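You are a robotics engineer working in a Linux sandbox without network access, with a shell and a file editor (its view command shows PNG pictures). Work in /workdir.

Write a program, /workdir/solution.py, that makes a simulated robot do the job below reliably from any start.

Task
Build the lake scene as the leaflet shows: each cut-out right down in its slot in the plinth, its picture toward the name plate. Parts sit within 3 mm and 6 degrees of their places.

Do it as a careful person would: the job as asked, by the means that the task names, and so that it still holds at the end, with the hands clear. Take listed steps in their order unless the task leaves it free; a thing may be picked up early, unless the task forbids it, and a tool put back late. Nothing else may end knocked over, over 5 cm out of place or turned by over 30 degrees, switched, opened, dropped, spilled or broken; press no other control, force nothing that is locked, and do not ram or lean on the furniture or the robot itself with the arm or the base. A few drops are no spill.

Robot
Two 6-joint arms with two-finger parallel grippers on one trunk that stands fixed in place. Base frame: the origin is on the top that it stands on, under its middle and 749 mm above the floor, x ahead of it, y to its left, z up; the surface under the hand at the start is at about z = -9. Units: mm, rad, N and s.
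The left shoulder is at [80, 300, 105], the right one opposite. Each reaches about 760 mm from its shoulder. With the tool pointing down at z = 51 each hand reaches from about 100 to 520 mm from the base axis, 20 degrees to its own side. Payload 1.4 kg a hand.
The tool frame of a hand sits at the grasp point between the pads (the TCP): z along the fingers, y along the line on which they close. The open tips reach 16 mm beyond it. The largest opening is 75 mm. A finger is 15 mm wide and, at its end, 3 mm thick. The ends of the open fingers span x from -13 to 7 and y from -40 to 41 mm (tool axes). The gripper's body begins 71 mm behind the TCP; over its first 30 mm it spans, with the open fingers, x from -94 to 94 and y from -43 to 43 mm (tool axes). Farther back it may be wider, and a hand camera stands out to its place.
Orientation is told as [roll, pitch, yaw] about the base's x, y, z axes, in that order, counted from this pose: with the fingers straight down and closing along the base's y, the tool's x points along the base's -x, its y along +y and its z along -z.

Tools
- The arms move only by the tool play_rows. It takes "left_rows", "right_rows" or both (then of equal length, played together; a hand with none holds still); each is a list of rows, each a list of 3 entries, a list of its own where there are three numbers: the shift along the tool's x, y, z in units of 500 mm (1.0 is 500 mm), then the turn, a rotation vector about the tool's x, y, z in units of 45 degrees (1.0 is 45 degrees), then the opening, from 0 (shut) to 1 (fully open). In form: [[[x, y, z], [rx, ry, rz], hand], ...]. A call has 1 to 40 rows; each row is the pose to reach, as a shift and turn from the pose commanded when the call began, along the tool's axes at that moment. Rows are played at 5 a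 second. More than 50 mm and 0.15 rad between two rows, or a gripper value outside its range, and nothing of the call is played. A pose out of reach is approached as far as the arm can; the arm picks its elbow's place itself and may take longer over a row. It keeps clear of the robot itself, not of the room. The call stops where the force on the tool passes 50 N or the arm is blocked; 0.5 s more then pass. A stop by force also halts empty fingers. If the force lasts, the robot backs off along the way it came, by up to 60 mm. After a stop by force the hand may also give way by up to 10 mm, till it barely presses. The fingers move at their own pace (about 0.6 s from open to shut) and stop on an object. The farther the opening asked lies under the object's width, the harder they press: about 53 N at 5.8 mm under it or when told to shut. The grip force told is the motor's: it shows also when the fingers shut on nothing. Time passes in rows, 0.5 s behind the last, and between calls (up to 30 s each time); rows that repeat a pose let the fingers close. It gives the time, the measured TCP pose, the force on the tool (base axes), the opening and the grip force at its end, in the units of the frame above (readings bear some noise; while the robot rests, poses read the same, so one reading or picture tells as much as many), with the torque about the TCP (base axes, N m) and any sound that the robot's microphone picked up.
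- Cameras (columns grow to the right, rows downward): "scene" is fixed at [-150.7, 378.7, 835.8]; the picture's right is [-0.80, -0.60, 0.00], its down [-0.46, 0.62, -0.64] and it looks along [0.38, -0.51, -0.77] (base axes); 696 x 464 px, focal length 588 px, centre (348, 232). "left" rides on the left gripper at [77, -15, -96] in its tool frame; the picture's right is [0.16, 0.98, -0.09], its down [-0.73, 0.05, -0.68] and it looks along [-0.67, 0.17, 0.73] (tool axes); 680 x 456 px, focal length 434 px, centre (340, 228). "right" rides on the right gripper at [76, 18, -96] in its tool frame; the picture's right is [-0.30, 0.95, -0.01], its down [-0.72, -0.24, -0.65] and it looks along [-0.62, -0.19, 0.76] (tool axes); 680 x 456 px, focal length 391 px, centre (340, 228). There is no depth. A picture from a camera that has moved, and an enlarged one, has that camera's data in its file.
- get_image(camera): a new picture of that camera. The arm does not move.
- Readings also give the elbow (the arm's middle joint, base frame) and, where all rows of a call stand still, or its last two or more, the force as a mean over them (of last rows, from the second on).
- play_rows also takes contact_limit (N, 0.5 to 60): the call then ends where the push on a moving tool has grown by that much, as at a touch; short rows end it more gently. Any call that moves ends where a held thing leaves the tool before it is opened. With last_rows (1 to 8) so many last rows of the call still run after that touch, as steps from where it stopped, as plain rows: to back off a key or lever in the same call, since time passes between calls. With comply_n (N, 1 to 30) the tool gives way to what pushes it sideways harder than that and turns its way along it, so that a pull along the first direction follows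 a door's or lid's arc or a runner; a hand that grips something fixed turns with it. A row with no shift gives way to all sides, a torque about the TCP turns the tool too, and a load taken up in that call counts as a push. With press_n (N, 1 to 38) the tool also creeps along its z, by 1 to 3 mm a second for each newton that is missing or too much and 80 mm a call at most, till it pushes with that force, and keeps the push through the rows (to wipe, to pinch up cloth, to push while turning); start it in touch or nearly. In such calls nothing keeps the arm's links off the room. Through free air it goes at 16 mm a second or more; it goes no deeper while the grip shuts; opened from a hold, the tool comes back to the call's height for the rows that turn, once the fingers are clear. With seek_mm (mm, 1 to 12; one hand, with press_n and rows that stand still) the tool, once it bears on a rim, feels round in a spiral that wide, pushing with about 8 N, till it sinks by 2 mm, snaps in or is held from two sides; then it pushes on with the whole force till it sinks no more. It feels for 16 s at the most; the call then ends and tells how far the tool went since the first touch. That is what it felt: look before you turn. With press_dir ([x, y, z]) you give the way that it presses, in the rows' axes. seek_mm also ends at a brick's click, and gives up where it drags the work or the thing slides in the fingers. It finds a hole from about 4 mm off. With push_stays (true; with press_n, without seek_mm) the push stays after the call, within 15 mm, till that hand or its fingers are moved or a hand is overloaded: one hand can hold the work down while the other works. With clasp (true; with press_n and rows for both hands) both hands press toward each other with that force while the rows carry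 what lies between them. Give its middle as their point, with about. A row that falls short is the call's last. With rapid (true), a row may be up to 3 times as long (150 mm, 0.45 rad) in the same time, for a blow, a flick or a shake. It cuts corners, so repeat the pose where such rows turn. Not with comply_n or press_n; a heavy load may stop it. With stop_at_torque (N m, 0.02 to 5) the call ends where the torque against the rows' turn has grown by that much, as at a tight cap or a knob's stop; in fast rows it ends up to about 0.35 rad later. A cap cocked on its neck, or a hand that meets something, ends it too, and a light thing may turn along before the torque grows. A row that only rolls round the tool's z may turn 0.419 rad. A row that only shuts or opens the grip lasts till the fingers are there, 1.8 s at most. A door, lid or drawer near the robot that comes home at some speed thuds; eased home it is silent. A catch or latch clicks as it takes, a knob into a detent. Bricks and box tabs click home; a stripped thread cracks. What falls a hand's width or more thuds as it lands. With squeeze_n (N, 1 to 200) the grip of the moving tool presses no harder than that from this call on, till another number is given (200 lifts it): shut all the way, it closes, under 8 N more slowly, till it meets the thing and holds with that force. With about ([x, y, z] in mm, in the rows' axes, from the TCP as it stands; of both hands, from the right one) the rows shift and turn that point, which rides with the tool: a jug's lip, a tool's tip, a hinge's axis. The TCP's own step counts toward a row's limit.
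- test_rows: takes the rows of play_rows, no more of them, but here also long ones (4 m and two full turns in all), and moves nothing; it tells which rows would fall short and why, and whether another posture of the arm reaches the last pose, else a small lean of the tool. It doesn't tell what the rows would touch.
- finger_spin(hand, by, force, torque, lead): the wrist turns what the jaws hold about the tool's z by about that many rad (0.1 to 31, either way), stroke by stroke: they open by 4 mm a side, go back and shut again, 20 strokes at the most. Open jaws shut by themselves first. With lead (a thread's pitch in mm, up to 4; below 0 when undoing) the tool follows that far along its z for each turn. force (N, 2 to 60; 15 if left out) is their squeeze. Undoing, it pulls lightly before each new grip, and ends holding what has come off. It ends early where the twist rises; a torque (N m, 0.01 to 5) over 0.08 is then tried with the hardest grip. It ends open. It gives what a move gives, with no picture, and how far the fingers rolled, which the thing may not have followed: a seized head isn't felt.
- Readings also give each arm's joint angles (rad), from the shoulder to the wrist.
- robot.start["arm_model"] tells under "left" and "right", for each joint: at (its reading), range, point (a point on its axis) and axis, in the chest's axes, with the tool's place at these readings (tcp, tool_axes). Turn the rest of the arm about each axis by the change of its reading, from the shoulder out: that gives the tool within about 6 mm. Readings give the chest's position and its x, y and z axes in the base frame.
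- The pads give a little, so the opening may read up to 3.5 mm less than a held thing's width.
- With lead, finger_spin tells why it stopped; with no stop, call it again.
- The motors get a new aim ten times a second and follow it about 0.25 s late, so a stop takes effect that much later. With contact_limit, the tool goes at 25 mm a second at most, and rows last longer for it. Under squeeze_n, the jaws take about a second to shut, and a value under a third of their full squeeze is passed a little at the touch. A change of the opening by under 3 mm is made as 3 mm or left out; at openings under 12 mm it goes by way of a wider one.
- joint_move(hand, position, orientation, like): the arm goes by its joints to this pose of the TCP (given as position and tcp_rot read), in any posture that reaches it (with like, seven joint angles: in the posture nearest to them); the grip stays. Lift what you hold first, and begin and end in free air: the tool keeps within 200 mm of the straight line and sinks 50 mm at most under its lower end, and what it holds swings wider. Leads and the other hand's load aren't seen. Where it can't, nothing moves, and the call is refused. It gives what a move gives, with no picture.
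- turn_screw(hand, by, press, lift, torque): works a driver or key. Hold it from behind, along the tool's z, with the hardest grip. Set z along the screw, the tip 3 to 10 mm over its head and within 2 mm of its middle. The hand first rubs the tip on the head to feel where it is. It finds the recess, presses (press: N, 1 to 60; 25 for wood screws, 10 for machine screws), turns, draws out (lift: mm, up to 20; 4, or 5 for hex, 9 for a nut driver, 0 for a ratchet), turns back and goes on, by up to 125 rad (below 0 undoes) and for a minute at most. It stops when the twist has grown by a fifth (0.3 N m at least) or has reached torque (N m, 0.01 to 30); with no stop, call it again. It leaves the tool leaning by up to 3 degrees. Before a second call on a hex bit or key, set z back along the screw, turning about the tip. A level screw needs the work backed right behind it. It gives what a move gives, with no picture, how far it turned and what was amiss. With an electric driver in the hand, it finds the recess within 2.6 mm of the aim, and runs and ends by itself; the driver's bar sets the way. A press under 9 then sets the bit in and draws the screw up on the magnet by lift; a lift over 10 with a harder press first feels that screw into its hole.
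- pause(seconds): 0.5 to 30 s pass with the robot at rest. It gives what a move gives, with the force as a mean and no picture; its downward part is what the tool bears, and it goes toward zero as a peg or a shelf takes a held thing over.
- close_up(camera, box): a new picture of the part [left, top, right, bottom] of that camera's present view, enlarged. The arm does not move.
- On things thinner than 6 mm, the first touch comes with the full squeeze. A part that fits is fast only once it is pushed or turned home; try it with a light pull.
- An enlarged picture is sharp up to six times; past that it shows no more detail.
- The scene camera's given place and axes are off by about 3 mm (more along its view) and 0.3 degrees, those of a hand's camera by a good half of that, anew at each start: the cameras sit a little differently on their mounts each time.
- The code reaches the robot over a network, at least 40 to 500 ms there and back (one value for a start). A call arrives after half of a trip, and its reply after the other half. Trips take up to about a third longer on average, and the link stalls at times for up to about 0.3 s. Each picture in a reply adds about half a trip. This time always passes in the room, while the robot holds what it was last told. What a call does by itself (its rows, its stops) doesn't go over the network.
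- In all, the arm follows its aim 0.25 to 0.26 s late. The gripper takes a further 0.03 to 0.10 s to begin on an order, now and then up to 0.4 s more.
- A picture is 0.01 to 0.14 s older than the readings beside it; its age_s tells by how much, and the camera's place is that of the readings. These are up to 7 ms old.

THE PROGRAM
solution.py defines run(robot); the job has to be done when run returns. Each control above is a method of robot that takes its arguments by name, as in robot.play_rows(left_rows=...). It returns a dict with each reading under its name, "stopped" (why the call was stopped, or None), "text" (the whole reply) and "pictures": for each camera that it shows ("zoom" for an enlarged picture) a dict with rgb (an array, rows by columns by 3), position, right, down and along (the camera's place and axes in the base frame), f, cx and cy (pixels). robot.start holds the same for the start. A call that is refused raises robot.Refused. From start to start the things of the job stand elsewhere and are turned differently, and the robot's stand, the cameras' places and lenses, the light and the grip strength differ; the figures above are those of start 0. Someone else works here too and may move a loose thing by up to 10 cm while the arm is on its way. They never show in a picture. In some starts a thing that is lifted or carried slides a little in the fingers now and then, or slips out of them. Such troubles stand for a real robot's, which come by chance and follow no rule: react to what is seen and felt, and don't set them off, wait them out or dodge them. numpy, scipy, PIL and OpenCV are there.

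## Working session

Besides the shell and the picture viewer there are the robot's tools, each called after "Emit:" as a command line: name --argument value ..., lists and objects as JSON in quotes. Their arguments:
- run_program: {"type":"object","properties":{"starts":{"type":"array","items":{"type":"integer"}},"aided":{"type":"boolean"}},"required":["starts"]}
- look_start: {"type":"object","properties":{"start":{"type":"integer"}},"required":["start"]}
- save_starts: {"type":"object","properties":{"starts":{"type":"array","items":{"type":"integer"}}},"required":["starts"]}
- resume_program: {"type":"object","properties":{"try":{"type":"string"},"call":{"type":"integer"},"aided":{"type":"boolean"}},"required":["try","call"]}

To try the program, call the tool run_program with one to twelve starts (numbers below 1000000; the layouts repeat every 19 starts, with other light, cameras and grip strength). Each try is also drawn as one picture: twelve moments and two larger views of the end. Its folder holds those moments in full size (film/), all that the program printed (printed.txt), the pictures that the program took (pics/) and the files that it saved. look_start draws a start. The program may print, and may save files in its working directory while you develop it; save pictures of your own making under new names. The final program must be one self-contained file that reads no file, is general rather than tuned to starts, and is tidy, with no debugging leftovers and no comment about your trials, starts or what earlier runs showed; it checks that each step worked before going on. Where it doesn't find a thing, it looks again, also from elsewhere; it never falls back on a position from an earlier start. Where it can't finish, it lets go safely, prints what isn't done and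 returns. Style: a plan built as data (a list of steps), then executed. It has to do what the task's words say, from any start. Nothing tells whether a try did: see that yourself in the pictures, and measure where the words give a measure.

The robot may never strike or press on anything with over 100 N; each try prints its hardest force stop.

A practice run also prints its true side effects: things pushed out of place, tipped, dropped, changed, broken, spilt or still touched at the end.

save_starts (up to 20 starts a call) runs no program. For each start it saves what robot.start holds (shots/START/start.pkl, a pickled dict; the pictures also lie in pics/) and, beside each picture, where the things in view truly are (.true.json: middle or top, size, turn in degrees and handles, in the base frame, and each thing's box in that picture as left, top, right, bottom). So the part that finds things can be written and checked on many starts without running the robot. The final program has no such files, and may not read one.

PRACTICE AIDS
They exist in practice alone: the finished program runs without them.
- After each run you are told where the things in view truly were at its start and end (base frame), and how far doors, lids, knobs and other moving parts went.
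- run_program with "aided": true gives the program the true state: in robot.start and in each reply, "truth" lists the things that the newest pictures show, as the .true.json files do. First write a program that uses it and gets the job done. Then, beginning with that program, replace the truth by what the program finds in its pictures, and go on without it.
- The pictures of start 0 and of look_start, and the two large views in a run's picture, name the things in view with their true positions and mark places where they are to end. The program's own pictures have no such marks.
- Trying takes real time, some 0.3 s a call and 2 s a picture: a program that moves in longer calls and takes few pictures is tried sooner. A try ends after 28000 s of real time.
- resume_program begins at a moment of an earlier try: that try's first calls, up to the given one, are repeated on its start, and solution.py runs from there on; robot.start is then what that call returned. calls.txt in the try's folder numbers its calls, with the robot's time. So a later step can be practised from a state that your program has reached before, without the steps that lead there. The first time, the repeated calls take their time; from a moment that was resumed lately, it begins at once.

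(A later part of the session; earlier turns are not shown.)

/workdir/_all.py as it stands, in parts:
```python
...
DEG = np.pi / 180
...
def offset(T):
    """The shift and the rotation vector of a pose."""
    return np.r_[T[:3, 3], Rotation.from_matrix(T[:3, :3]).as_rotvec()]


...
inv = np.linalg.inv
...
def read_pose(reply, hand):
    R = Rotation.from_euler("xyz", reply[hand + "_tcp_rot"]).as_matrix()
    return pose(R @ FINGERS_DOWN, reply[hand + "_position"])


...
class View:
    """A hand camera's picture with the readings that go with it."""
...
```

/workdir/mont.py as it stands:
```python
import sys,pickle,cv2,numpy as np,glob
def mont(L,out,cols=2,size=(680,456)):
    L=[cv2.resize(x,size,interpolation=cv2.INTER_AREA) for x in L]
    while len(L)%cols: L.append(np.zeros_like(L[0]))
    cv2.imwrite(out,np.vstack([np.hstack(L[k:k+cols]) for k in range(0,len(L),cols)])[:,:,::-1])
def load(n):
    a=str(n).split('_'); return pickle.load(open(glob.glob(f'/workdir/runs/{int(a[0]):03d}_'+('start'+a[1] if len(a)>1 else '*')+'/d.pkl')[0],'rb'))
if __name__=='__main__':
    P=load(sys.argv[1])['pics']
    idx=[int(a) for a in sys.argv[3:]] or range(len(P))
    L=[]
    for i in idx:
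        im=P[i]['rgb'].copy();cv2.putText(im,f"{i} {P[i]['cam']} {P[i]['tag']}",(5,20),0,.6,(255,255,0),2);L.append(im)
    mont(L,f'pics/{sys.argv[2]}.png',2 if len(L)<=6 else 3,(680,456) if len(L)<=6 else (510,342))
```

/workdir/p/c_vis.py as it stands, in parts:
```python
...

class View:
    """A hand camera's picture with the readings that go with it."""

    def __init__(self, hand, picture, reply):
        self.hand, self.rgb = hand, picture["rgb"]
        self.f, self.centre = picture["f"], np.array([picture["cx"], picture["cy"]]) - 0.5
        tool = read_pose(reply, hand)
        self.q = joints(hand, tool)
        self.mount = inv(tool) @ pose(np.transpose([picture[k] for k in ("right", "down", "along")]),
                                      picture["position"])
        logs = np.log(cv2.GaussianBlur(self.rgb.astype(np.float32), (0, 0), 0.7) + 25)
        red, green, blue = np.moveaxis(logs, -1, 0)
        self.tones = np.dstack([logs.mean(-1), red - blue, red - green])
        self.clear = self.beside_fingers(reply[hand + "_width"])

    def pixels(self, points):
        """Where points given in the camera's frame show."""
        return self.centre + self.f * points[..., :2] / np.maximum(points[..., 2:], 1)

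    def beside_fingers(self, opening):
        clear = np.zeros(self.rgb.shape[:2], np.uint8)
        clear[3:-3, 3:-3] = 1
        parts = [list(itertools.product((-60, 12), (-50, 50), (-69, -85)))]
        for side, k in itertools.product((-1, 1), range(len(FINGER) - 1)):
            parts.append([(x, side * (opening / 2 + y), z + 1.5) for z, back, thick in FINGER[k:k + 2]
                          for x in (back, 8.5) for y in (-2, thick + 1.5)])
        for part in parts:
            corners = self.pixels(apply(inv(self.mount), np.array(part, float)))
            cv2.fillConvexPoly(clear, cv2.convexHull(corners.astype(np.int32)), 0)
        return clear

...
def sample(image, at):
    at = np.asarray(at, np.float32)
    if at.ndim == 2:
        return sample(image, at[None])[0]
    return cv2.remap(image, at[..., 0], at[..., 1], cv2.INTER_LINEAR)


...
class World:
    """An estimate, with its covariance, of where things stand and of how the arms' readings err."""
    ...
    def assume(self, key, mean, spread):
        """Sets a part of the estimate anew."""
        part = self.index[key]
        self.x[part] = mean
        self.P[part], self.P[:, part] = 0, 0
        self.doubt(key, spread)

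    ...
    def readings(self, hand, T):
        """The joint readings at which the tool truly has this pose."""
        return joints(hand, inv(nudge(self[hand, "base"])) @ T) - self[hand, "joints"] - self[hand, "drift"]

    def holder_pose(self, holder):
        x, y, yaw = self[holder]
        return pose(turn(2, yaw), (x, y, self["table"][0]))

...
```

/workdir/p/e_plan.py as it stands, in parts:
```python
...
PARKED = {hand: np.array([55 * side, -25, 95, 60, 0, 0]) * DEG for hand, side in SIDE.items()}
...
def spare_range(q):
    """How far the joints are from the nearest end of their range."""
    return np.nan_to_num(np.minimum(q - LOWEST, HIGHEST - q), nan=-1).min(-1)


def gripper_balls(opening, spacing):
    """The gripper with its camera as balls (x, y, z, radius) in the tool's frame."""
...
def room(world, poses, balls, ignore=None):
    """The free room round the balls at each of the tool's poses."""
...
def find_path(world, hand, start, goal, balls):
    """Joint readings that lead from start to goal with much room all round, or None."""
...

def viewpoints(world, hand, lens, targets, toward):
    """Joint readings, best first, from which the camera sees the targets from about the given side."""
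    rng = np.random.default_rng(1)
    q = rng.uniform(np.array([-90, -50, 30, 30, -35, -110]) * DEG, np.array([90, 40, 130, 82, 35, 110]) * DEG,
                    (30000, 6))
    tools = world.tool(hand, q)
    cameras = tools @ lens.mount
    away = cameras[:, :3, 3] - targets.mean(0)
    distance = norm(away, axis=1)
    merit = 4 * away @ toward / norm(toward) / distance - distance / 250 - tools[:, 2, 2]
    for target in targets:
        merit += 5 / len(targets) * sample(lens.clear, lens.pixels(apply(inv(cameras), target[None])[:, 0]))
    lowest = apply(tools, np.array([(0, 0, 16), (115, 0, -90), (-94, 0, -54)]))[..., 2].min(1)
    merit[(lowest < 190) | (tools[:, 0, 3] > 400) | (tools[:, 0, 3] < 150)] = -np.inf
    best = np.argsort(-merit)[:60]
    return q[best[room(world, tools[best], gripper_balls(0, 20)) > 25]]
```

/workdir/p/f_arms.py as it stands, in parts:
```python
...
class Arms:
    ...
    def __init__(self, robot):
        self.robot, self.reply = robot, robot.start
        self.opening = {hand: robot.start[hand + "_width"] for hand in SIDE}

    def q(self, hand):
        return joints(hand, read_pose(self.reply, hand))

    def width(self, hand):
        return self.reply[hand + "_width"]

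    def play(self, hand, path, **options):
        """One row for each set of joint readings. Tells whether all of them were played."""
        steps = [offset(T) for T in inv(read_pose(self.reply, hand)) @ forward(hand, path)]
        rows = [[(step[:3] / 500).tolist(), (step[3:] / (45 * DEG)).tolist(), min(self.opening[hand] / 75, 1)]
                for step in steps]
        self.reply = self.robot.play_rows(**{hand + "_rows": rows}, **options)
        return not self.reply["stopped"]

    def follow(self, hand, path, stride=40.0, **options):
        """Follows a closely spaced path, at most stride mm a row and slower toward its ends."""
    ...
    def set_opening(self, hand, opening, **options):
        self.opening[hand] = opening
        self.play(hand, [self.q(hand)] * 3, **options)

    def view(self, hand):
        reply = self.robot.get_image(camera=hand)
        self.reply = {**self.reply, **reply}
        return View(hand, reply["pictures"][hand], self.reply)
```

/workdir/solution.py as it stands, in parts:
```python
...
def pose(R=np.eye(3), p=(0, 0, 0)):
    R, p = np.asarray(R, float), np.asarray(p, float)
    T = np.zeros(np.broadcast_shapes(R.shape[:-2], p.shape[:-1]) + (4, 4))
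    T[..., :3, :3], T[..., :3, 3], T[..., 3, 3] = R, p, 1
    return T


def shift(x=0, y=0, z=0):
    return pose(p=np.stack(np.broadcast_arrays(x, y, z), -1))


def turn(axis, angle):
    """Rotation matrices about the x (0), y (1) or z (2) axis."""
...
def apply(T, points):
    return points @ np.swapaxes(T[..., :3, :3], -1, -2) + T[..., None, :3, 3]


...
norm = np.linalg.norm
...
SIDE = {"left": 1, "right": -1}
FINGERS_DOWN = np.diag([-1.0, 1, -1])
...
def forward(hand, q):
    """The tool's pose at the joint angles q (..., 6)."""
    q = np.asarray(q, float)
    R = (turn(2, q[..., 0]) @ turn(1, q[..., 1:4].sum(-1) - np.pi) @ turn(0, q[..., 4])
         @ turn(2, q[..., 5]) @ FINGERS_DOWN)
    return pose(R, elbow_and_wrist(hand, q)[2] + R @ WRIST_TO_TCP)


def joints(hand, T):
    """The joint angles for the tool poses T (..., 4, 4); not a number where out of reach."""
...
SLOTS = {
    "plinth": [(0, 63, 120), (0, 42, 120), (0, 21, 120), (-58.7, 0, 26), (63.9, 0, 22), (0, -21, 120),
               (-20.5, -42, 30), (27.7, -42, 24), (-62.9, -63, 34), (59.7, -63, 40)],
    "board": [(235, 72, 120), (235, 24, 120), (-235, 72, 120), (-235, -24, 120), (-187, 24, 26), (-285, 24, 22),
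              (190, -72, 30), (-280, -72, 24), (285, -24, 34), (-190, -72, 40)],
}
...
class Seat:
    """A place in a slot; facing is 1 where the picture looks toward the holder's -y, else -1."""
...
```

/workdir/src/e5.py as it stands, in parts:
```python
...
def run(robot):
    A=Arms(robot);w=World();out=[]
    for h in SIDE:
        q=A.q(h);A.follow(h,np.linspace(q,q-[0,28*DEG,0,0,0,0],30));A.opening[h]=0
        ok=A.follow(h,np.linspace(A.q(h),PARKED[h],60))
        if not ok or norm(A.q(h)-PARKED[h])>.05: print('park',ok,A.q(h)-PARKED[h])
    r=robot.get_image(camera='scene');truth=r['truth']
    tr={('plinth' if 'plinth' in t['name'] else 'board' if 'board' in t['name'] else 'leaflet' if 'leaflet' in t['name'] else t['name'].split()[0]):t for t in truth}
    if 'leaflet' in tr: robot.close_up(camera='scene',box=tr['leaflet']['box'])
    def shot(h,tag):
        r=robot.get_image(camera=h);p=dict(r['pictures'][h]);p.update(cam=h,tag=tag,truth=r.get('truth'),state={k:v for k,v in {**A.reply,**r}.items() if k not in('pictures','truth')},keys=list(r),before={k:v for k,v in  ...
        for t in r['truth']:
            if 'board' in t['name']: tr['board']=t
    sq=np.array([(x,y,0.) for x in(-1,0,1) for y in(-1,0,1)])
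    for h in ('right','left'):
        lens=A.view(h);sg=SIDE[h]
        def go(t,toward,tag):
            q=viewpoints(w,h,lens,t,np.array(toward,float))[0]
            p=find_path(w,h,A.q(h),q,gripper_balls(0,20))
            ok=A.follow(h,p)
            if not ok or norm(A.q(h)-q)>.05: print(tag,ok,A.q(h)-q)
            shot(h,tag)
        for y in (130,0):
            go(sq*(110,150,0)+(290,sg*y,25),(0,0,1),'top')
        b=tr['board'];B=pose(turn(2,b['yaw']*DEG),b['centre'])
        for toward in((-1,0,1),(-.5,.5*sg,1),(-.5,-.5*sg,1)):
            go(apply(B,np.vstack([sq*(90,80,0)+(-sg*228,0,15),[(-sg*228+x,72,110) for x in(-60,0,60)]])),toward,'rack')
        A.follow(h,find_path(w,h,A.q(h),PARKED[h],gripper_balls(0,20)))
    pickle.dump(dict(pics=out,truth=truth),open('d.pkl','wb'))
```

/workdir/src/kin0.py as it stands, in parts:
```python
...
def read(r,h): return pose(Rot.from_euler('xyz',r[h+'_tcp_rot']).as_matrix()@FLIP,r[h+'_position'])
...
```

Emit:
run_program --starts '[0,16]' --aided true

```text
start 0: the program ran to its end; ended at 76 s after 31 calls; force stops 0; side effects: none; picture: runs/009_start0/film.png
truly, at the start (base frame, mm): slotted plinth middle [229.0, -66.0, 12.0], turned -27.0 degrees; sky cut-out middle [351.0, -268.0, 63.0], turned -85.0 degrees; mountain cut-out middle [305.0, -272.0, 49.0], turned 95.0 degrees; hill cut-out middle [309.0, 167.0, 33.0], turned 95.0 degrees; maple cut-out middle [270.0, 119.0, 53.0], turned -85.0 degrees; pine cut-out middle [260.0, 210.0, 48.0], turned 95.0 degrees; lake cut-out middle [220.0, 159.0, 20.0], turned 95.0 degrees; boat cut-out middle [212.0, -239.0, 37.0], turned 95.0 degrees; swan cut-out middle [171.0, 198.0, 28.0], turned -85.0 degrees; reed cut-out middle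 [265.0, -323.0, 28.0], turned 95.0 degrees; tent cut-out middle [179.0, 113.0, 23.0], turned 95.0 degrees; lake scene leaflet middle [535.0, -71.0, 121.0], turned -78.0 degrees; lake scene work board middle [262.0, -57.0, 2.0], turned -85.0 degrees
truly, at the end (base frame, mm): slotted plinth middle [229.0, -66.0, 12.0], turned -27.0 degrees; sky cut-out middle [351.0, -268.0, 63.0], turned -85.0 degrees; mountain cut-out middle [305.0, -272.0, 49.0], turned 95.0 degrees; hill cut-out middle [309.0, 167.0, 33.0], turned 95.0 degrees; maple cut-out middle [270.0, 119.0, 53.0], turned -85.0 degrees; pine cut-out middle [260.0, 210.0, 48.0], turned 95.0 degrees; lake cut-out middle [220.0, 159.0, 20.0], turned 95.0 degrees; boat cut-out middle [212.0, -239.0, 37.0], turned 95.0 degrees; swan cut-out middle [171.0, 198.0, 28.0], turned -85.0 degrees; reed cut-out middle [265.0, -323.0, 28.0], turned 95.0 degrees; tent cut-out middle [179.0, 113.0, 23.0], turned 95.0 degrees; label middle [120.0, -763.0, 67.0], turned -85.0 degrees; label feeder middle [168.0, -758.0, 29.0], turned -85.0 degrees

start 16: the program ran to its end; ended at 79 s after 35 calls; force stops 0; side effects: none; picture: runs/009_start16/film.png
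truly, at the start (base frame, mm): slotted plinth middle [273.0, -158.0, 16.0], turned -97.0 degrees; sky cut-out middle [333.0, -387.0, 70.0], turned -96.0 degrees; mountain cut-out middle [283.0, -382.0, 54.0], turned 84.0 degrees; hill cut-out middle [378.0, 78.0, 37.0], turned 84.0 degrees; maple cut-out middle [328.0, 35.0, 59.0], turned -96.0 degrees; pine cut-out middle [336.0, 132.0, 54.0], turned 84.0 degrees; lake cut-out middle [283.0, 88.0, 24.0], turned 84.0 degrees; boat cut-out middle [193.0, -327.0, 43.0], turned 84.0 degrees; swan cut-out middle [241.0, 138.0, 32.0], turned -96.0 degrees; reed cut-out middle [231.0, -426.0, 33.0], turned 84.0 degrees; tent cut-out middle [231.0, 48.0, 28.0], turned 84.0 degrees; mat cleaner bottle middle [532.0, 254.0, 63.0], turned 19.0 degrees; brush pot middle [87.0, -624.0, 41.0], turned 61.0 degrees; label feeder middle [54.0, -817.0, 31.0], turned -96.0 degrees; label middle [7.0, -812.0, 69.0], turned -96.0 degrees; lake scene leaflet middle [537.0, -284.0, 132.0], turned -99.0 degrees
truly, at the end (base frame, mm): slotted plinth middle [273.0, -158.0, 16.0], turned -97.0 degrees; sky cut-out middle [333.0, -387.0, 70.0], turned -96.0 degrees; mountain cut-out middle [283.0, -382.0, 54.0], turned 84.0 degrees; hill cut-out middle [378.0, 78.0, 37.0], turned 84.0 degrees; maple cut-out middle [328.0, 35.0, 59.0], turned -96.0 degrees; pine cut-out middle [336.0, 132.0, 54.0], turned 84.0 degrees; lake cut-out middle [283.0, 88.0, 24.0], turned 84.0 degrees; boat cut-out middle [193.0, -327.0, 43.0], turned 84.0 degrees; swan cut-out middle [241.0, 138.0, 32.0], turned -96.0 degrees; reed cut-out middle [231.0, -426.0, 33.0], turned 84.0 degrees; tent cut-out middle [231.0, 48.0, 28.0], turned 84.0 degrees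; brush pot middle [87.0, -624.0, 41.0], turned 61.0 degrees; label middle [7.0, -812.0, 69.0], turned -96.0 degrees; label feeder middle [54.0, -817.0, 31.0], turned -96.0 degrees
```

```bash
cd /workdir && ls runs/009_start0 runs/009_start0/pics | head -40; python3 -c "
from dev import *
P=load('9_0')['pics'];p=P[0];print(p['keys']);print({k:v for k,v in p.items() if k not in('rgb','state','truth','keys','before')})
for p in P:
    h=p['cam'];print(offset(inv(read_pose(p['before'],h))@read_pose(p['state'],h))/[1,1,1,DEG,DEG,DEG],offset(View(h,p,p['state']).mount)/[1,1,1,DEG,DEG,DEG],p['position'])
"; python3 mont.py 9_0 m1 0 1 2 3 4 5 6 7 8
```

```text
runs/009_start0:
calls.txt
d.pkl
film
film.png
pics
printed.txt
solution.py

runs/009_start0/pics:
000_left.json
000_left.png
000_right.json
000_right.png
000_scene.json
000_scene.png
007_scene.json
007_scene.png
008_right.json
008_right.png
011_right.json
011_right.png
013_right.json
013_right.png
016_right.json
016_right.png
020_right.json
020_right.png
024_right.json
024_right.png
026_left.json
026_left.png
030_left.json
030_left.png
032_left.json
032_left.png
035_left.json
035_left.png
038_left.json
038_left.png
['stopped', 'text', 'taken', 'truth', 'pictures']
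{'position': array([ 293.1, -169.1,  481.2]), 'right': array([ 0.86, -0.4 ,  0.31]), 'down': array([-0.41, -0.91, -0.05]), 'along': array([ 0.31, -0.09, -0.95]), 'f': 390.8, 'cx': 340.0, 'cy': 228.0, 'age_s': 0.045, 'cam': 'right', 'tag': 'top'}
[-0.  0.  0. -0. -0.  0.] [ 76.08  17.24 -95.38 -28.27 -37.74 102.6 ] [ 293.1 -169.1  481.2]
[-0. -0.  0. -0. -0. -0.] [ 75.71  17.36 -95.39 -28.36 -37.77 102.7 ] [190.6 -60.7 517.3]
[ 0.  0.  0.  0. -0.  0.] [ 75.62  17.91 -95.57 -28.36 -37.76 102.72] [  95.6 -165.6  353.7]
[ 0.  0.  0.  0.  0. -0.] [ 75.7   17.6  -95.26 -28.33 -37.68 102.8 ] [ 156.  -431.7  373.6]
[-0.  0.  0.  0.  0. -0.] [ 75.53  17.6  -95.66 -28.33 -37.81 102.69] [ 184.9 -165.2  349.6]
[ 0.  0.  0. -0. -0.  0.] [ 77.11 -14.21 -96.34 -39.22 -26.51  78.58] [234.4  56.7 359.5]
[-0.  0.  0.  0. -0.  0.] [ 76.8  -14.2  -96.38 -39.27 -26.53  78.56] [138.6  35.4 314.6]
[ 0.  0. -0.  0.  0. -0.] [ 76.7  -14.52 -96.07 -39.27 -26.54  78.36] [104.7 139.3 474.1]
[ 0.  0.  0.  0. -0.  0.] [ 76.9  -14.32 -96.21 -39.26 -26.48  78.56] [201.  139.  446.1]
[-0. -0.  0. -0.  0.  0.] [ 77.11 -14.41 -96.06 -39.18 -26.48  78.64] [197.5  19.3 406.8]
```

View /workdir/pics/m1.png

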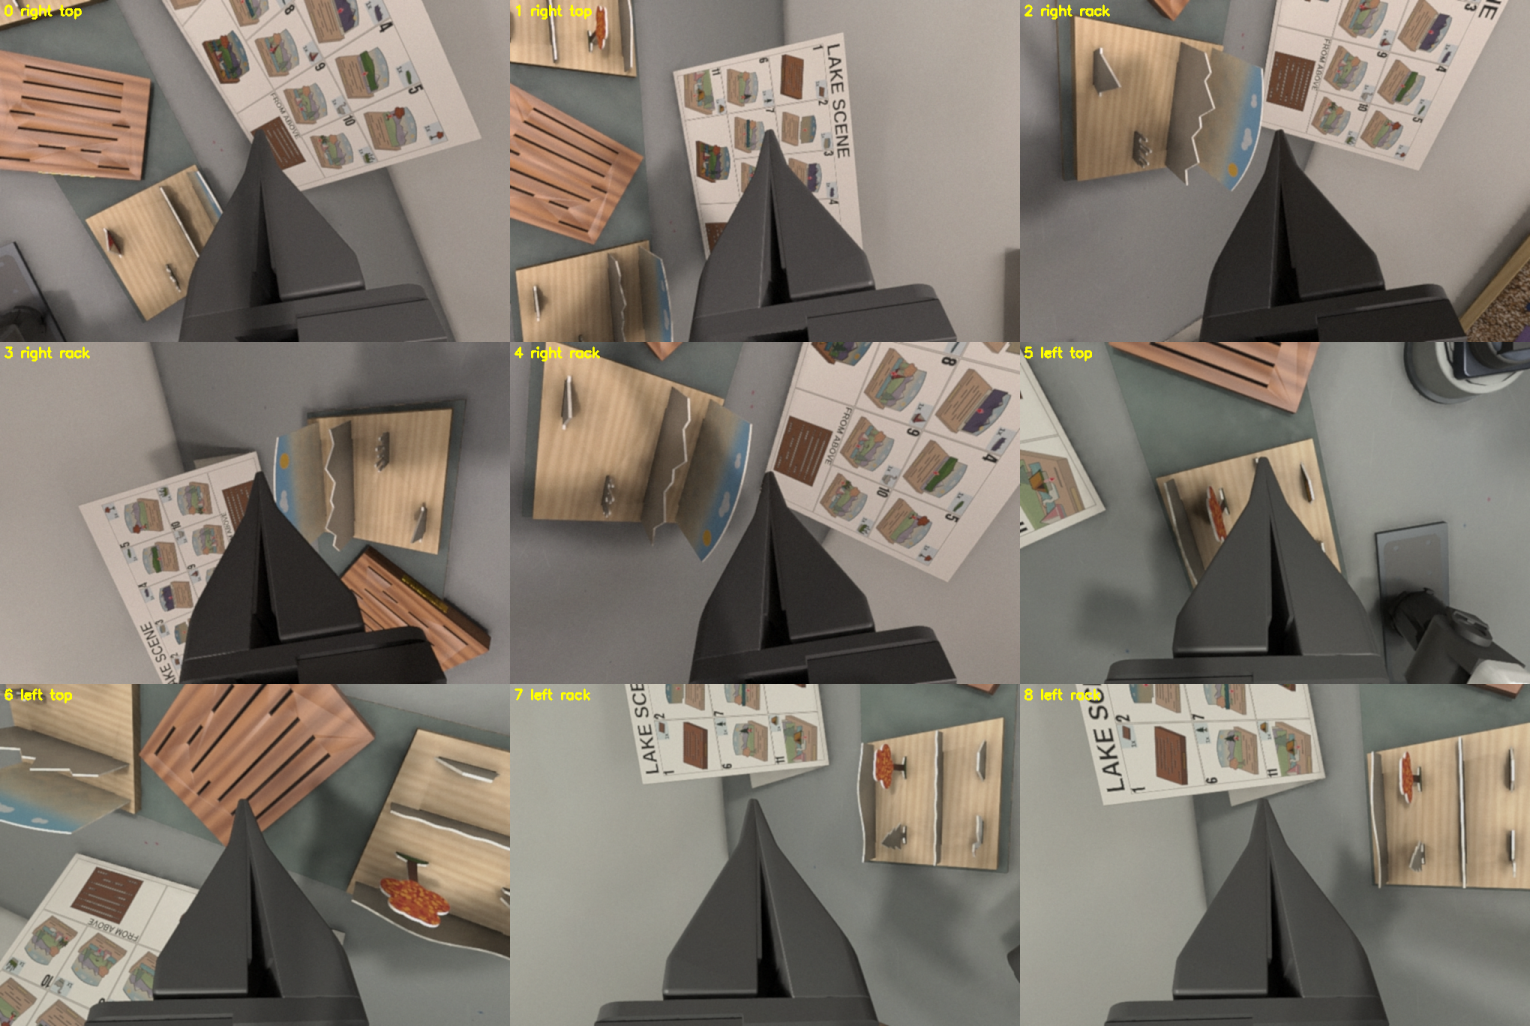

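```bash
cd /workdir && python3 - <<'EOF'
s=open('p/e_plan.py').read()
s=s[:s.index('def viewpoints')]+'''def viewpoints(world, lens, targets, eye):
    """Joint readings, best first, at which the camera sees the targets from near the place eye."""
    rng, n = np.random.default_rng(0), 30000
    R = turn(0, rng.normal(0, 0.35, n)) @ turn(1, rng.normal(0, 0.35, n)) @ turn(2, rng.uniform(0, 2 * np.pi, n))
    astray = rng.normal(0, 40, (n, 3))
    tools = pose(R @ FINGERS_DOWN, eye + astray) @ shift(*-lens.mount[:3, 3])
    q = world.readings(lens.hand, tools)
    q, tools, astray = (a[spare_range(q) > 3 * DEG] for a in (q, tools, astray))
    seen = sample(cv2.erode(lens.clear, np.ones((31, 31))), lens.pixels(apply(inv(tools @ lens.mount), targets)))
    best = np.argsort(norm(astray, axis=1) / 100 + tools[:, 2, 2] - 3 * seen.mean(1))[:300]
    return q[best[room(world, tools[best], gripper_balls(0, 20)) > 30]]

'''
open('p/e_plan.py','w').write(s)
s=open('p/c_vis.py').read()
s=s.replace('''class View:
    """A hand camera's picture with the readings that go with it."""

    def __init__(self, hand, picture, reply):
        self.hand, self.rgb = hand, picture["rgb"]
''','''def camera_pose(picture):
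    return pose(Rotation.from_matrix(np.transpose([picture[k] for k in ("right", "down", "along")])).as_matrix(),
                picture["position"])


class View:
    """A hand camera's picture; mount is the camera's pose in the tool's frame."""

    def __init__(self, hand, picture, mount, opening):
        self.hand, self.rgb, self.mount = hand, picture["rgb"], mount
''')
s=s.replace('''        tool = read_pose(reply, hand)
        self.q = joints(hand, tool)
        self.mount = inv(tool) @ pose(np.transpose([picture[k] for k in ("right", "down", "along")]),
                                      picture["position"])
''','''        self.q = joints(hand, camera_pose(picture) @ inv(mount))
''').replace('self.beside_fingers(reply[hand + "_width"])','self.beside_fingers(opening)')
s=s.replace('''(-60, 12), (-50, 50), (-69, -85)''','''(-60, 14), (-50, 50), (-68, -85)''')
open('p/c_vis.py','w').write(s)
s=open('p/f_arms.py').read()
s=s.replace('''        self.opening = {hand: robot.start[hand + "_width"] for hand in SIDE}

    def q(self, hand):
        return joints(hand, read_pose(self.reply, hand))
''','''        self.opening = {hand: self.width(hand) for hand in SIDE}
        self.q = {hand: joints(hand, read_pose(self.reply, hand)) for hand in SIDE}
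        self.mount = {hand: inv(read_pose(self.reply, hand)) @ camera_pose(self.reply["pictures"][hand])
                      for hand in SIDE}
''')
s=s.replace('inv(read_pose(self.reply, hand)) @ forward(hand, path)','inv(forward(hand, self.q[hand])) @ forward(hand, path)')
s=s.replace('''        return not self.reply["stopped"]''','''        self.q[hand] = joints(hand, read_pose(self.reply, hand))
        return not self.reply["stopped"]''').replace('self.q(hand)','self.q[hand]')
s=s[:s.index('    def view(')]+'''    def view(self, hand):
        view = View(hand, self.robot.get_image(camera=hand)["pictures"][hand], self.mount[hand], self.width(hand))
        self.q[hand] = view.q
        return view

'''
open('p/f_arms.py','w').write(s)
s=open('src/e5.py').read().replace('A.q(h)','A.q[h]')
s=s.replace("keys=list(r),before={k:v for k,v in A.reply.items() if k not in('pictures','truth')}","mount=A.mount[h]")
s=s.replace("viewpoints(w,h,lens,t,np.array(toward,float))[0]","viewpoints(w,lens,t,np.array(toward,float))[0]")
a=s.index("        for y in (130,0)");b=s.index("        A.follow(h,find_path(w,h,A.q[h],PARKED")
s=s[:a]+'''        w=World()
        for y in (130,0):
            go(sq*(100,80,0)+(285,sg*y,25),(260,sg*(y+140),340),'top')
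        if 'board' not in tr: tr['board']=dict(centre=[283,-146,0],yaw=-96,size=[665])
        b=tr['board'];w.assume('board',b['centre'][:2]+[b['yaw']*DEG],[1,1,1]);w.assume('scale',[b['size'][0]/670],[1]);w.holders=['board']
        for c,k in zip(('sky','mountain','hill','lake','maple','pine','boat','swan','reed','tent'),SLOTS['board']): w.seats[c]=Seat('board',k[0],k[1],1)
        w.seats['mountain'],w.seats['hill']=w.seats['hill'],w.seats['mountain']
        B=w.holder_pose('board')@shift(-sg*235*w.scale)
        for eye in((sg*110,-170,230),(-sg*110,-140,230),(sg*110,130,260)):
            go(apply(B,np.vstack([sq*(75,72,0)+(0,0,40),[(x,72,110) for x in(-60,0,60)]])),apply(B,np.array([eye],float))[0],'rack')
'''+s[b:]
s=s.replace("dict(pics=out,truth=truth)","dict(pics=out,truth=truth+robot.start['truth'])")
open('src/e5.py','w').write(s)
EOF
cat p/[a-f]_*.py src/e5.py > solution.py
cat >> dev.py <<'EOF'
def view_of(p):
    h=p['cam'];m=p['mount'] if 'mount' in p else inv(read_pose(p['state'],h))@camera_pose(p)
    return View(h,p,m,p['state'][h+'_width'])
EOF
```

```text
(no output)
```

Emit:
run_program --starts '[0]' --aided true

```text
start 0: the program ran to its end; ended at 95 s after 36 calls; force stops 0; side effects: none; picture: runs/010_start0/film.png
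truly, at the start (base frame, mm): slotted plinth middle [229.0, -66.0, 12.0], turned -27.0 degrees; sky cut-out middle [351.0, -268.0, 63.0], turned -85.0 degrees; mountain cut-out middle [305.0, -272.0, 49.0], turned 95.0 degrees; hill cut-out middle [309.0, 167.0, 33.0], turned 95.0 degrees; maple cut-out middle [270.0, 119.0, 53.0], turned -85.0 degrees; pine cut-out middle [260.0, 210.0, 48.0], turned 95.0 degrees; lake cut-out middle [220.0, 159.0, 20.0], turned 95.0 degrees; boat cut-out middle [212.0, -239.0, 37.0], turned 95.0 degrees; swan cut-out middle [171.0, 198.0, 28.0], turned -85.0 degrees; reed cut-out middle [265.0, -323.0, 28.0], turned 95.0 degrees; tent cut-out middle [179.0, 113.0, 23.0], turned 95.0 degrees; lake scene leaflet middle [535.0, -71.0, 121.0], turned -78.0 degrees; lake scene work board middle [262.0, -57.0, 2.0], turned -85.0 degrees
truly, at the end (base frame, mm): slotted plinth middle [229.0, -66.0, 12.0], turned -27.0 degrees; sky cut-out middle [351.0, -268.0, 63.0], turned -85.0 degrees; mountain cut-out middle [305.0, -272.0, 49.0], turned 95.0 degrees; hill cut-out middle [309.0, 167.0, 33.0], turned 95.0 degrees; maple cut-out middle [270.0, 119.0, 53.0], turned -85.0 degrees; pine cut-out middle [260.0, 210.0, 48.0], turned 95.0 degrees; lake cut-out middle [220.0, 159.0, 20.0], turned 95.0 degrees; boat cut-out middle [212.0, -239.0, 37.0], turned 95.0 degrees; swan cut-out middle [171.0, 198.0, 28.0], turned -85.0 degrees; reed cut-out middle [265.0, -323.0, 28.0], turned 95.0 degrees; tent cut-out middle [179.0, 113.0, 23.0], turned 95.0 degrees; label middle [120.0, -763.0, 67.0], turned -85.0 degrees; label feeder middle [168.0, -758.0, 29.0], turned -85.0 degrees
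```

```bash
cd /workdir && python3 mont.py 10_0 m1 0 1 2 3 4 5 7 8 9
```

```text
(no output)
```

View /workdir/pics/m1.png

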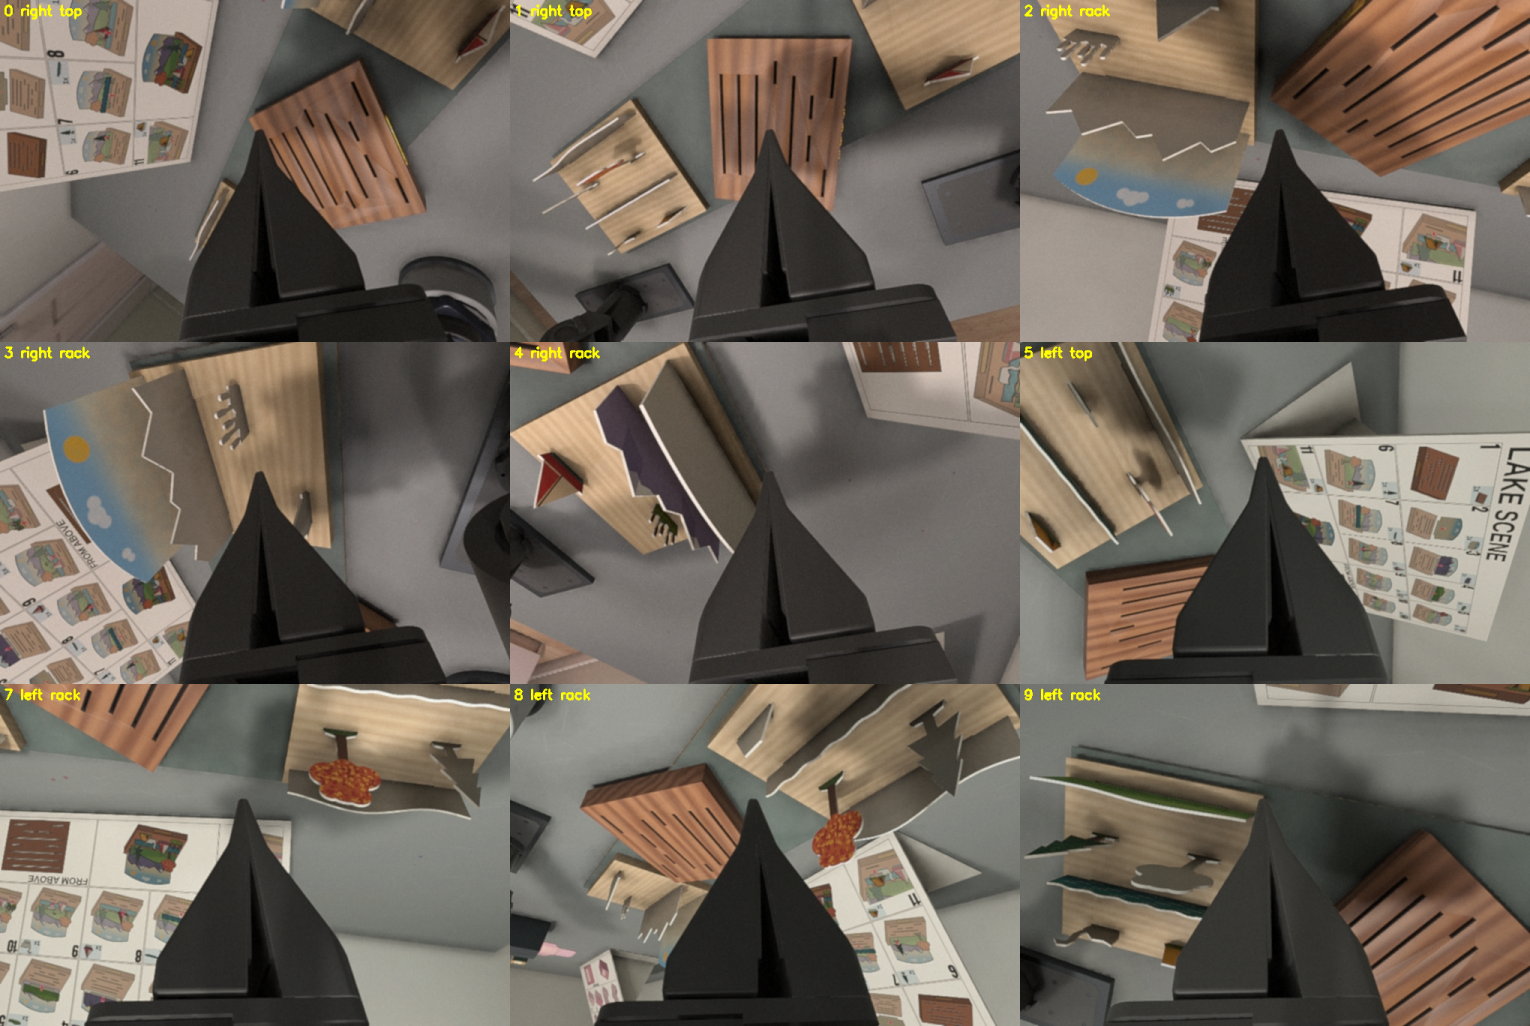

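Emit:
run_program --starts '[22,25,28,31,33,36]' --aided true

```text
start 22: the program ran to its end; ended at 72 s after 35 calls; force stops 0; side effects: none; picture: runs/011_start22/film.png
truly, at the start (base frame, mm): slotted plinth middle [307.0, -112.0, 16.0], turned -91.0 degrees; sky cut-out middle [402.0, -324.0, 68.0], turned -83.0 degrees; mountain cut-out middle [348.0, 118.0, 53.0], turned -83.0 degrees; hill cut-out middle [356.0, -329.0, 37.0], turned -83.0 degrees; maple cut-out middle [309.0, 68.0, 57.0], turned -83.0 degrees; pine cut-out middle [297.0, 160.0, 53.0], turned 97.0 degrees; lake cut-out middle [257.0, 107.0, 24.0], turned 97.0 degrees; boat cut-out middle [260.0, -298.0, 42.0], turned 97.0 degrees; swan cut-out middle [207.0, 145.0, 32.0], turned -83.0 degrees; reed cut-out middle [316.0, -382.0, 32.0], turned 97.0 degrees; tent cut-out middle [217.0, 59.0, 27.0], turned 97.0 degrees; lake scene work board middle [306.0, -111.0, 6.0], turned -83.0 degrees; lake scene leaflet middle [557.0, -45.0, 125.0], turned -93.0 degrees
truly, at the end (base frame, mm): slotted plinth middle [307.0, -112.0, 16.0], turned -91.0 degrees; sky cut-out middle [402.0, -324.0, 68.0], turned -83.0 degrees; mountain cut-out middle [348.0, 118.0, 53.0], turned -83.0 degrees; hill cut-out middle [356.0, -329.0, 37.0], turned -83.0 degrees; maple cut-out middle [309.0, 68.0, 57.0], turned -83.0 degrees; pine cut-out middle [297.0, 160.0, 53.0], turned 97.0 degrees; lake cut-out middle [257.0, 107.0, 24.0], turned 97.0 degrees; boat cut-out middle [260.0, -298.0, 42.0], turned 97.0 degrees; swan cut-out middle [207.0, 145.0, 32.0], turned -83.0 degrees; reed cut-out middle [316.0, -382.0, 32.0], turned 97.0 degrees; tent cut-out middle [217.0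, 59.0, 27.0], turned 97.0 degrees; label middle [183.0, -821.0, 70.0], turned -83.0 degrees; label feeder middle [231.0, -815.0, 32.0], turned -83.0 degrees

start 25: the program ran to its end; ended at 80 s after 35 calls; force stops 0; side effects: none; picture: runs/011_start25/film.png
truly, at the start (base frame, mm): slotted plinth middle [323.0, 46.0, 21.0], turned -104.0 degrees; sky cut-out middle [367.0, -184.0, 73.0], turned -96.0 degrees; mountain cut-out middle [320.0, -178.0, 58.0], turned 84.0 degrees; hill cut-out middle [415.0, 261.0, 42.0], turned 84.0 degrees; maple cut-out middle [366.0, 221.0, 62.0], turned -96.0 degrees; pine cut-out middle [375.0, 314.0, 58.0], turned 84.0 degrees; lake cut-out middle [324.0, 271.0, 29.0], turned 84.0 degrees; boat cut-out middle [234.0, -126.0, 47.0], turned 84.0 degrees; swan cut-out middle [283.0, 320.0, 37.0], turned -96.0 degrees; reed cut-out middle [269.0, -221.0, 37.0], turned 84.0 degrees; tent cut-out middle [274.0, 234.0, 32.0], turned 84.0 degrees; lake scene leaflet middle [597.0, 114.0, 137.0], turned -100.0 degrees; lake scene work board middle [322.0, 46.0, 11.0], turned -96.0 degrees; gold mist bottle middle [153.0, 500.0, 69.0], turned 153.0 degrees
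truly, at the end (base frame, mm): slotted plinth middle [323.0, 46.0, 21.0], turned -104.0 degrees; sky cut-out middle [367.0, -184.0, 73.0], turned -96.0 degrees; mountain cut-out middle [320.0, -178.0, 58.0], turned 84.0 degrees; hill cut-out middle [415.0, 261.0, 42.0], turned 84.0 degrees; maple cut-out middle [366.0, 221.0, 62.0], turned -96.0 degrees; pine cut-out middle [375.0, 314.0, 58.0], turned 84.0 degrees; lake cut-out middle [324.0, 271.0, 29.0], turned 84.0 degrees; boat cut-out middle [234.0, -126.0, 47.0], turned 84.0 degrees; swan cut-out middle [283.0, 320.0, 37.0], turned -96.0 degrees; reed cut-out middle [269.0, -221.0, 37.0], turned 84.0 degrees; tent cut-out middle [274.0, 234.0, 32.0], turned 84.0 degrees; gold mist bottle middle [153.0, 500.0, 69.0], turned 153.0 degrees; mat cleaner bottle middle [277.0, 525.0, 69.0], turned 154.0 degrees

start 28: the program ran to its end; ended at 72 s after 36 calls; force stops 0; side effects: none; picture: runs/011_start28/film.png
truly, at the start (base frame, mm): slotted plinth middle [310.0, 8.0, 16.0], turned -88.0 degrees; sky cut-out middle [392.0, -245.0, 70.0], turned -90.0 degrees; mountain cut-out middle [343.0, -246.0, 54.0], turned 90.0 degrees; hill cut-out middle [388.0, 217.0, 37.0], turned 90.0 degrees; maple cut-out middle [343.0, 169.0, 58.0], turned -90.0 degrees; pine cut-out middle [341.0, 265.0, 54.0], turned 90.0 degrees; lake cut-out middle [294.0, 216.0, 24.0], turned 90.0 degrees; boat cut-out middle [249.0, -202.0, 42.0], turned 90.0 degrees; swan cut-out middle [246.0, 261.0, 32.0], turned -90.0 degrees; reed cut-out middle [296.0, -295.0, 32.0], turned 90.0 degrees; tent cut-out middle [247.0, 172.0, 28.0], turned 90.0 degrees; lake scene work board middle [318.0, -15.0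, 5.0], turned -90.0 degrees; lake scene leaflet middle [585.0, -10.0, 117.0], turned -97.0 degrees; label feeder middle [163.0, -705.0, 31.0], turned -90.0 degrees
truly, at the end (base frame, mm): slotted plinth middle [310.0, 8.0, 16.0], turned -88.0 degrees; sky cut-out middle [392.0, -245.0, 70.0], turned -90.0 degrees; mountain cut-out middle [343.0, -246.0, 54.0], turned 90.0 degrees; hill cut-out middle [388.0, 217.0, 37.0], turned 90.0 degrees; maple cut-out middle [343.0, 169.0, 58.0], turned -90.0 degrees; pine cut-out middle [341.0, 265.0, 54.0], turned 90.0 degrees; lake cut-out middle [294.0, 216.0, 24.0], turned 90.0 degrees; boat cut-out middle [249.0, -202.0, 42.0], turned 90.0 degrees; swan cut-out middle [246.0, 261.0, 32.0], turned -90.0 degrees; reed cut-out middle [296.0, -295.0, 32.0], turned 90.0 degrees; tent cut-out middle [247.0, 172.0, 28.0], turned 90.0 degrees; label feeder middle [163.0, -705.0, 31.0], turned -90.0 degrees

start 31: the program ran to its end; ended at 87 s after 35 calls; force stops 0; side effects: none; picture: runs/011_start31/film.png
truly, at the start (base frame, mm): slotted plinth middle [276.0, 27.0, 12.0], turned 149.0 degrees; sky cut-out middle [389.0, -202.0, 65.0], turned -89.0 degrees; mountain cut-out middle [379.0, 243.0, 49.0], turned -89.0 degrees; hill cut-out middle [342.0, -203.0, 33.0], turned -89.0 degrees; maple cut-out middle [336.0, 197.0, 54.0], turned -89.0 degrees; pine cut-out middle [332.0, 290.0, 49.0], turned 91.0 degrees; lake cut-out middle [288.0, 241.0, 21.0], turned 91.0 degrees; boat cut-out middle [250.0, -162.0, 38.0], turned 91.0 degrees; swan cut-out middle [241.0, 284.0, 28.0], turned -89.0 degrees; reed cut-out middle [297.0, -251.0, 29.0], turned 91.0 degrees; tent cut-out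 middle [243.0, 198.0, 24.0], turned 91.0 degrees; glue bottle middle [411.0, 475.0, 79.0], turned -22.0 degrees; lake scene leaflet middle [579.0, 70.0, 133.0], turned -83.0 degrees; lake scene work board middle [315.0, 19.0, 2.0], turned -89.0 degrees; gold mist bottle middle [630.0, -262.0, 61.0], turned -134.0 degrees
truly, at the end (base frame, mm): slotted plinth middle [276.0, 27.0, 12.0], turned 149.0 degrees; mountain cut-out middle [379.0, 243.0, 49.0], turned -89.0 degrees; hill cut-out middle [342.0, -203.0, 33.0], turned -89.0 degrees; maple cut-out middle [336.0, 197.0, 54.0], turned -89.0 degrees; pine cut-out middle [332.0, 290.0, 49.0], turned 91.0 degrees; lake cut-out middle [288.0, 241.0, 21.0], turned 91.0 degrees; boat cut-out middle [250.0, -162.0, 38.0], turned 91.0 degrees; swan cut-out middle [241.0, 284.0, 28.0], turned -89.0 degrees; reed cut-out middle [297.0, -251.0, 29.0], turned 91.0 degrees; tent cut-out middle [243.0, 198.0, 24.0], turned 91.0 degrees; label middle [121.0, -675.0, 67.0], turned -89.0 degrees; label feeder middle [169.0, -674.0, 29.0], turned -89.0 degrees; glue bottle middle [411.0, 475.0, 79.0], turned -22.0 degrees

start 33: the program ran to its end; ended at 74 s after 33 calls; force stops 0; side effects: none; picture: runs/011_start33/film.png
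truly, at the start (base frame, mm): slotted plinth middle [313.0, -43.0, 19.0], turned -92.0 degrees; sky cut-out middle [384.0, -246.0, 71.0], turned -89.0 degrees; mountain cut-out middle [337.0, -247.0, 56.0], turned 91.0 degrees; hill cut-out middle [375.0, 195.0, 40.0], turned 91.0 degrees; maple cut-out middle [332.0, 149.0, 60.0], turned -89.0 degrees; pine cut-out middle [329.0, 241.0, 56.0], turned 91.0 degrees; lake cut-out middle [285.0, 193.0, 28.0], turned 91.0 degrees; boat cut-out middle [246.0, -206.0, 45.0], turned 91.0 degrees; swan cut-out middle [239.0, 236.0, 35.0], turned -89.0 degrees; reed cut-out middle [293.0, -295.0, 35.0], turned 91.0 degrees; tent cut-out middle [240.0, 150.0, 31.0], turned 91.0 degrees; mat cleaner bottle middle [503.0, 191.0, 68.0], turned 51.0 degrees; lake scene leaflet middle [570.0, -119.0, 133.0], turned -84.0 degrees; lake scene work board middle [311.0, -27.0, 9.0], turned -89.0 degrees
truly, at the end (base frame, mm): slotted plinth middle [313.0, -43.0, 19.0], turned -92.0 degrees; sky cut-out middle [384.0, -246.0, 71.0], turned -89.0 degrees; mountain cut-out middle [337.0, -247.0, 56.0], turned 91.0 degrees; hill cut-out middle [375.0, 195.0, 40.0], turned 91.0 degrees; maple cut-out middle [332.0, 149.0, 60.0], turned -89.0 degrees; pine cut-out middle [329.0, 241.0, 56.0], turned 91.0 degrees; lake cut-out middle [285.0, 193.0, 28.0], turned 91.0 degrees; boat cut-out middle [246.0, -206.0, 45.0], turned 91.0 degrees; swan cut-out middle [239.0, 236.0, 35.0], turned -89.0 degrees; reed cut-out middle [293.0, -295.0, 35.0], turned 91.0 degrees; tent cut-out middle [240.0, 150.0, 31.0], turned 91.0 degrees; gold mist bottle middle [261.0, -494.0, 68.0], turned 135.0 degrees; label middle [115.0, -720.0, 74.0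], turned -89.0 degrees; label feeder middle [163.0, -719.0, 36.0], turned -89.0 degrees

start 36: the program ran to its end; ended at 80 s after 36 calls; force stops 0; side effects: none; picture: runs/011_start36/film.png
truly, at the start (base frame, mm): slotted plinth middle [284.0, -36.0, 16.0], turned 130.0 degrees; sky cut-out middle [351.0, -281.0, 71.0], turned -93.0 degrees; mountain cut-out middle [375.0, 186.0, 55.0], turned -93.0 degrees; hill cut-out middle [301.0, -279.0, 38.0], turned -93.0 degrees; maple cut-out middle [326.0, 141.0, 60.0], turned -93.0 degrees; pine cut-out middle [330.0, 239.0, 55.0], turned 87.0 degrees; lake cut-out middle [280.0, 192.0, 25.0], turned 87.0 degrees; boat cut-out middle [208.0, -229.0, 43.0], turned 87.0 degrees; swan cut-out middle [235.0, 240.0, 33.0], turned -93.0 degrees; reed cut-out middle [251.0, -326.0, 33.0], turned 87.0 degrees; tent cut-out middle [229.0, 150.0, 28.0], turned 87.0 degrees; glue bottle middle [353.0, -485.0, 81.0], turned 6.0 degrees; lake scene work board middle [291.0, -44.0, 6.0], turned -93.0 degrees; lake scene leaflet middle [555.0, 14.0, 120.0], turned -89.0 degrees
truly, at the end (base frame, mm): slotted plinth middle [284.0, -36.0, 16.0], turned 130.0 degrees; sky cut-out middle [351.0, -281.0, 71.0], turned -93.0 degrees; mountain cut-out middle [375.0, 186.0, 55.0], turned -93.0 degrees; hill cut-out middle [301.0, -279.0, 38.0], turned -93.0 degrees; maple cut-out middle [326.0, 141.0, 60.0], turned -93.0 degrees; pine cut-out middle [330.0, 239.0, 55.0], turned 87.0 degrees; lake cut-out middle [280.0, 192.0, 25.0], turned 87.0 degrees; boat cut-out middle [208.0, -229.0, 43.0], turned 87.0 degrees; swan cut-out middle [235.0, 240.0, 33.0], turned -93.0 degrees; reed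 cut-out middle [251.0, -326.0, 33.0], turned 87.0 degrees; tent cut-out middle [229.0, 150.0, 28.0], turned 87.0 degrees; glue bottle middle [353.0, -485.0, 81.0], turned 6.0 degrees
```

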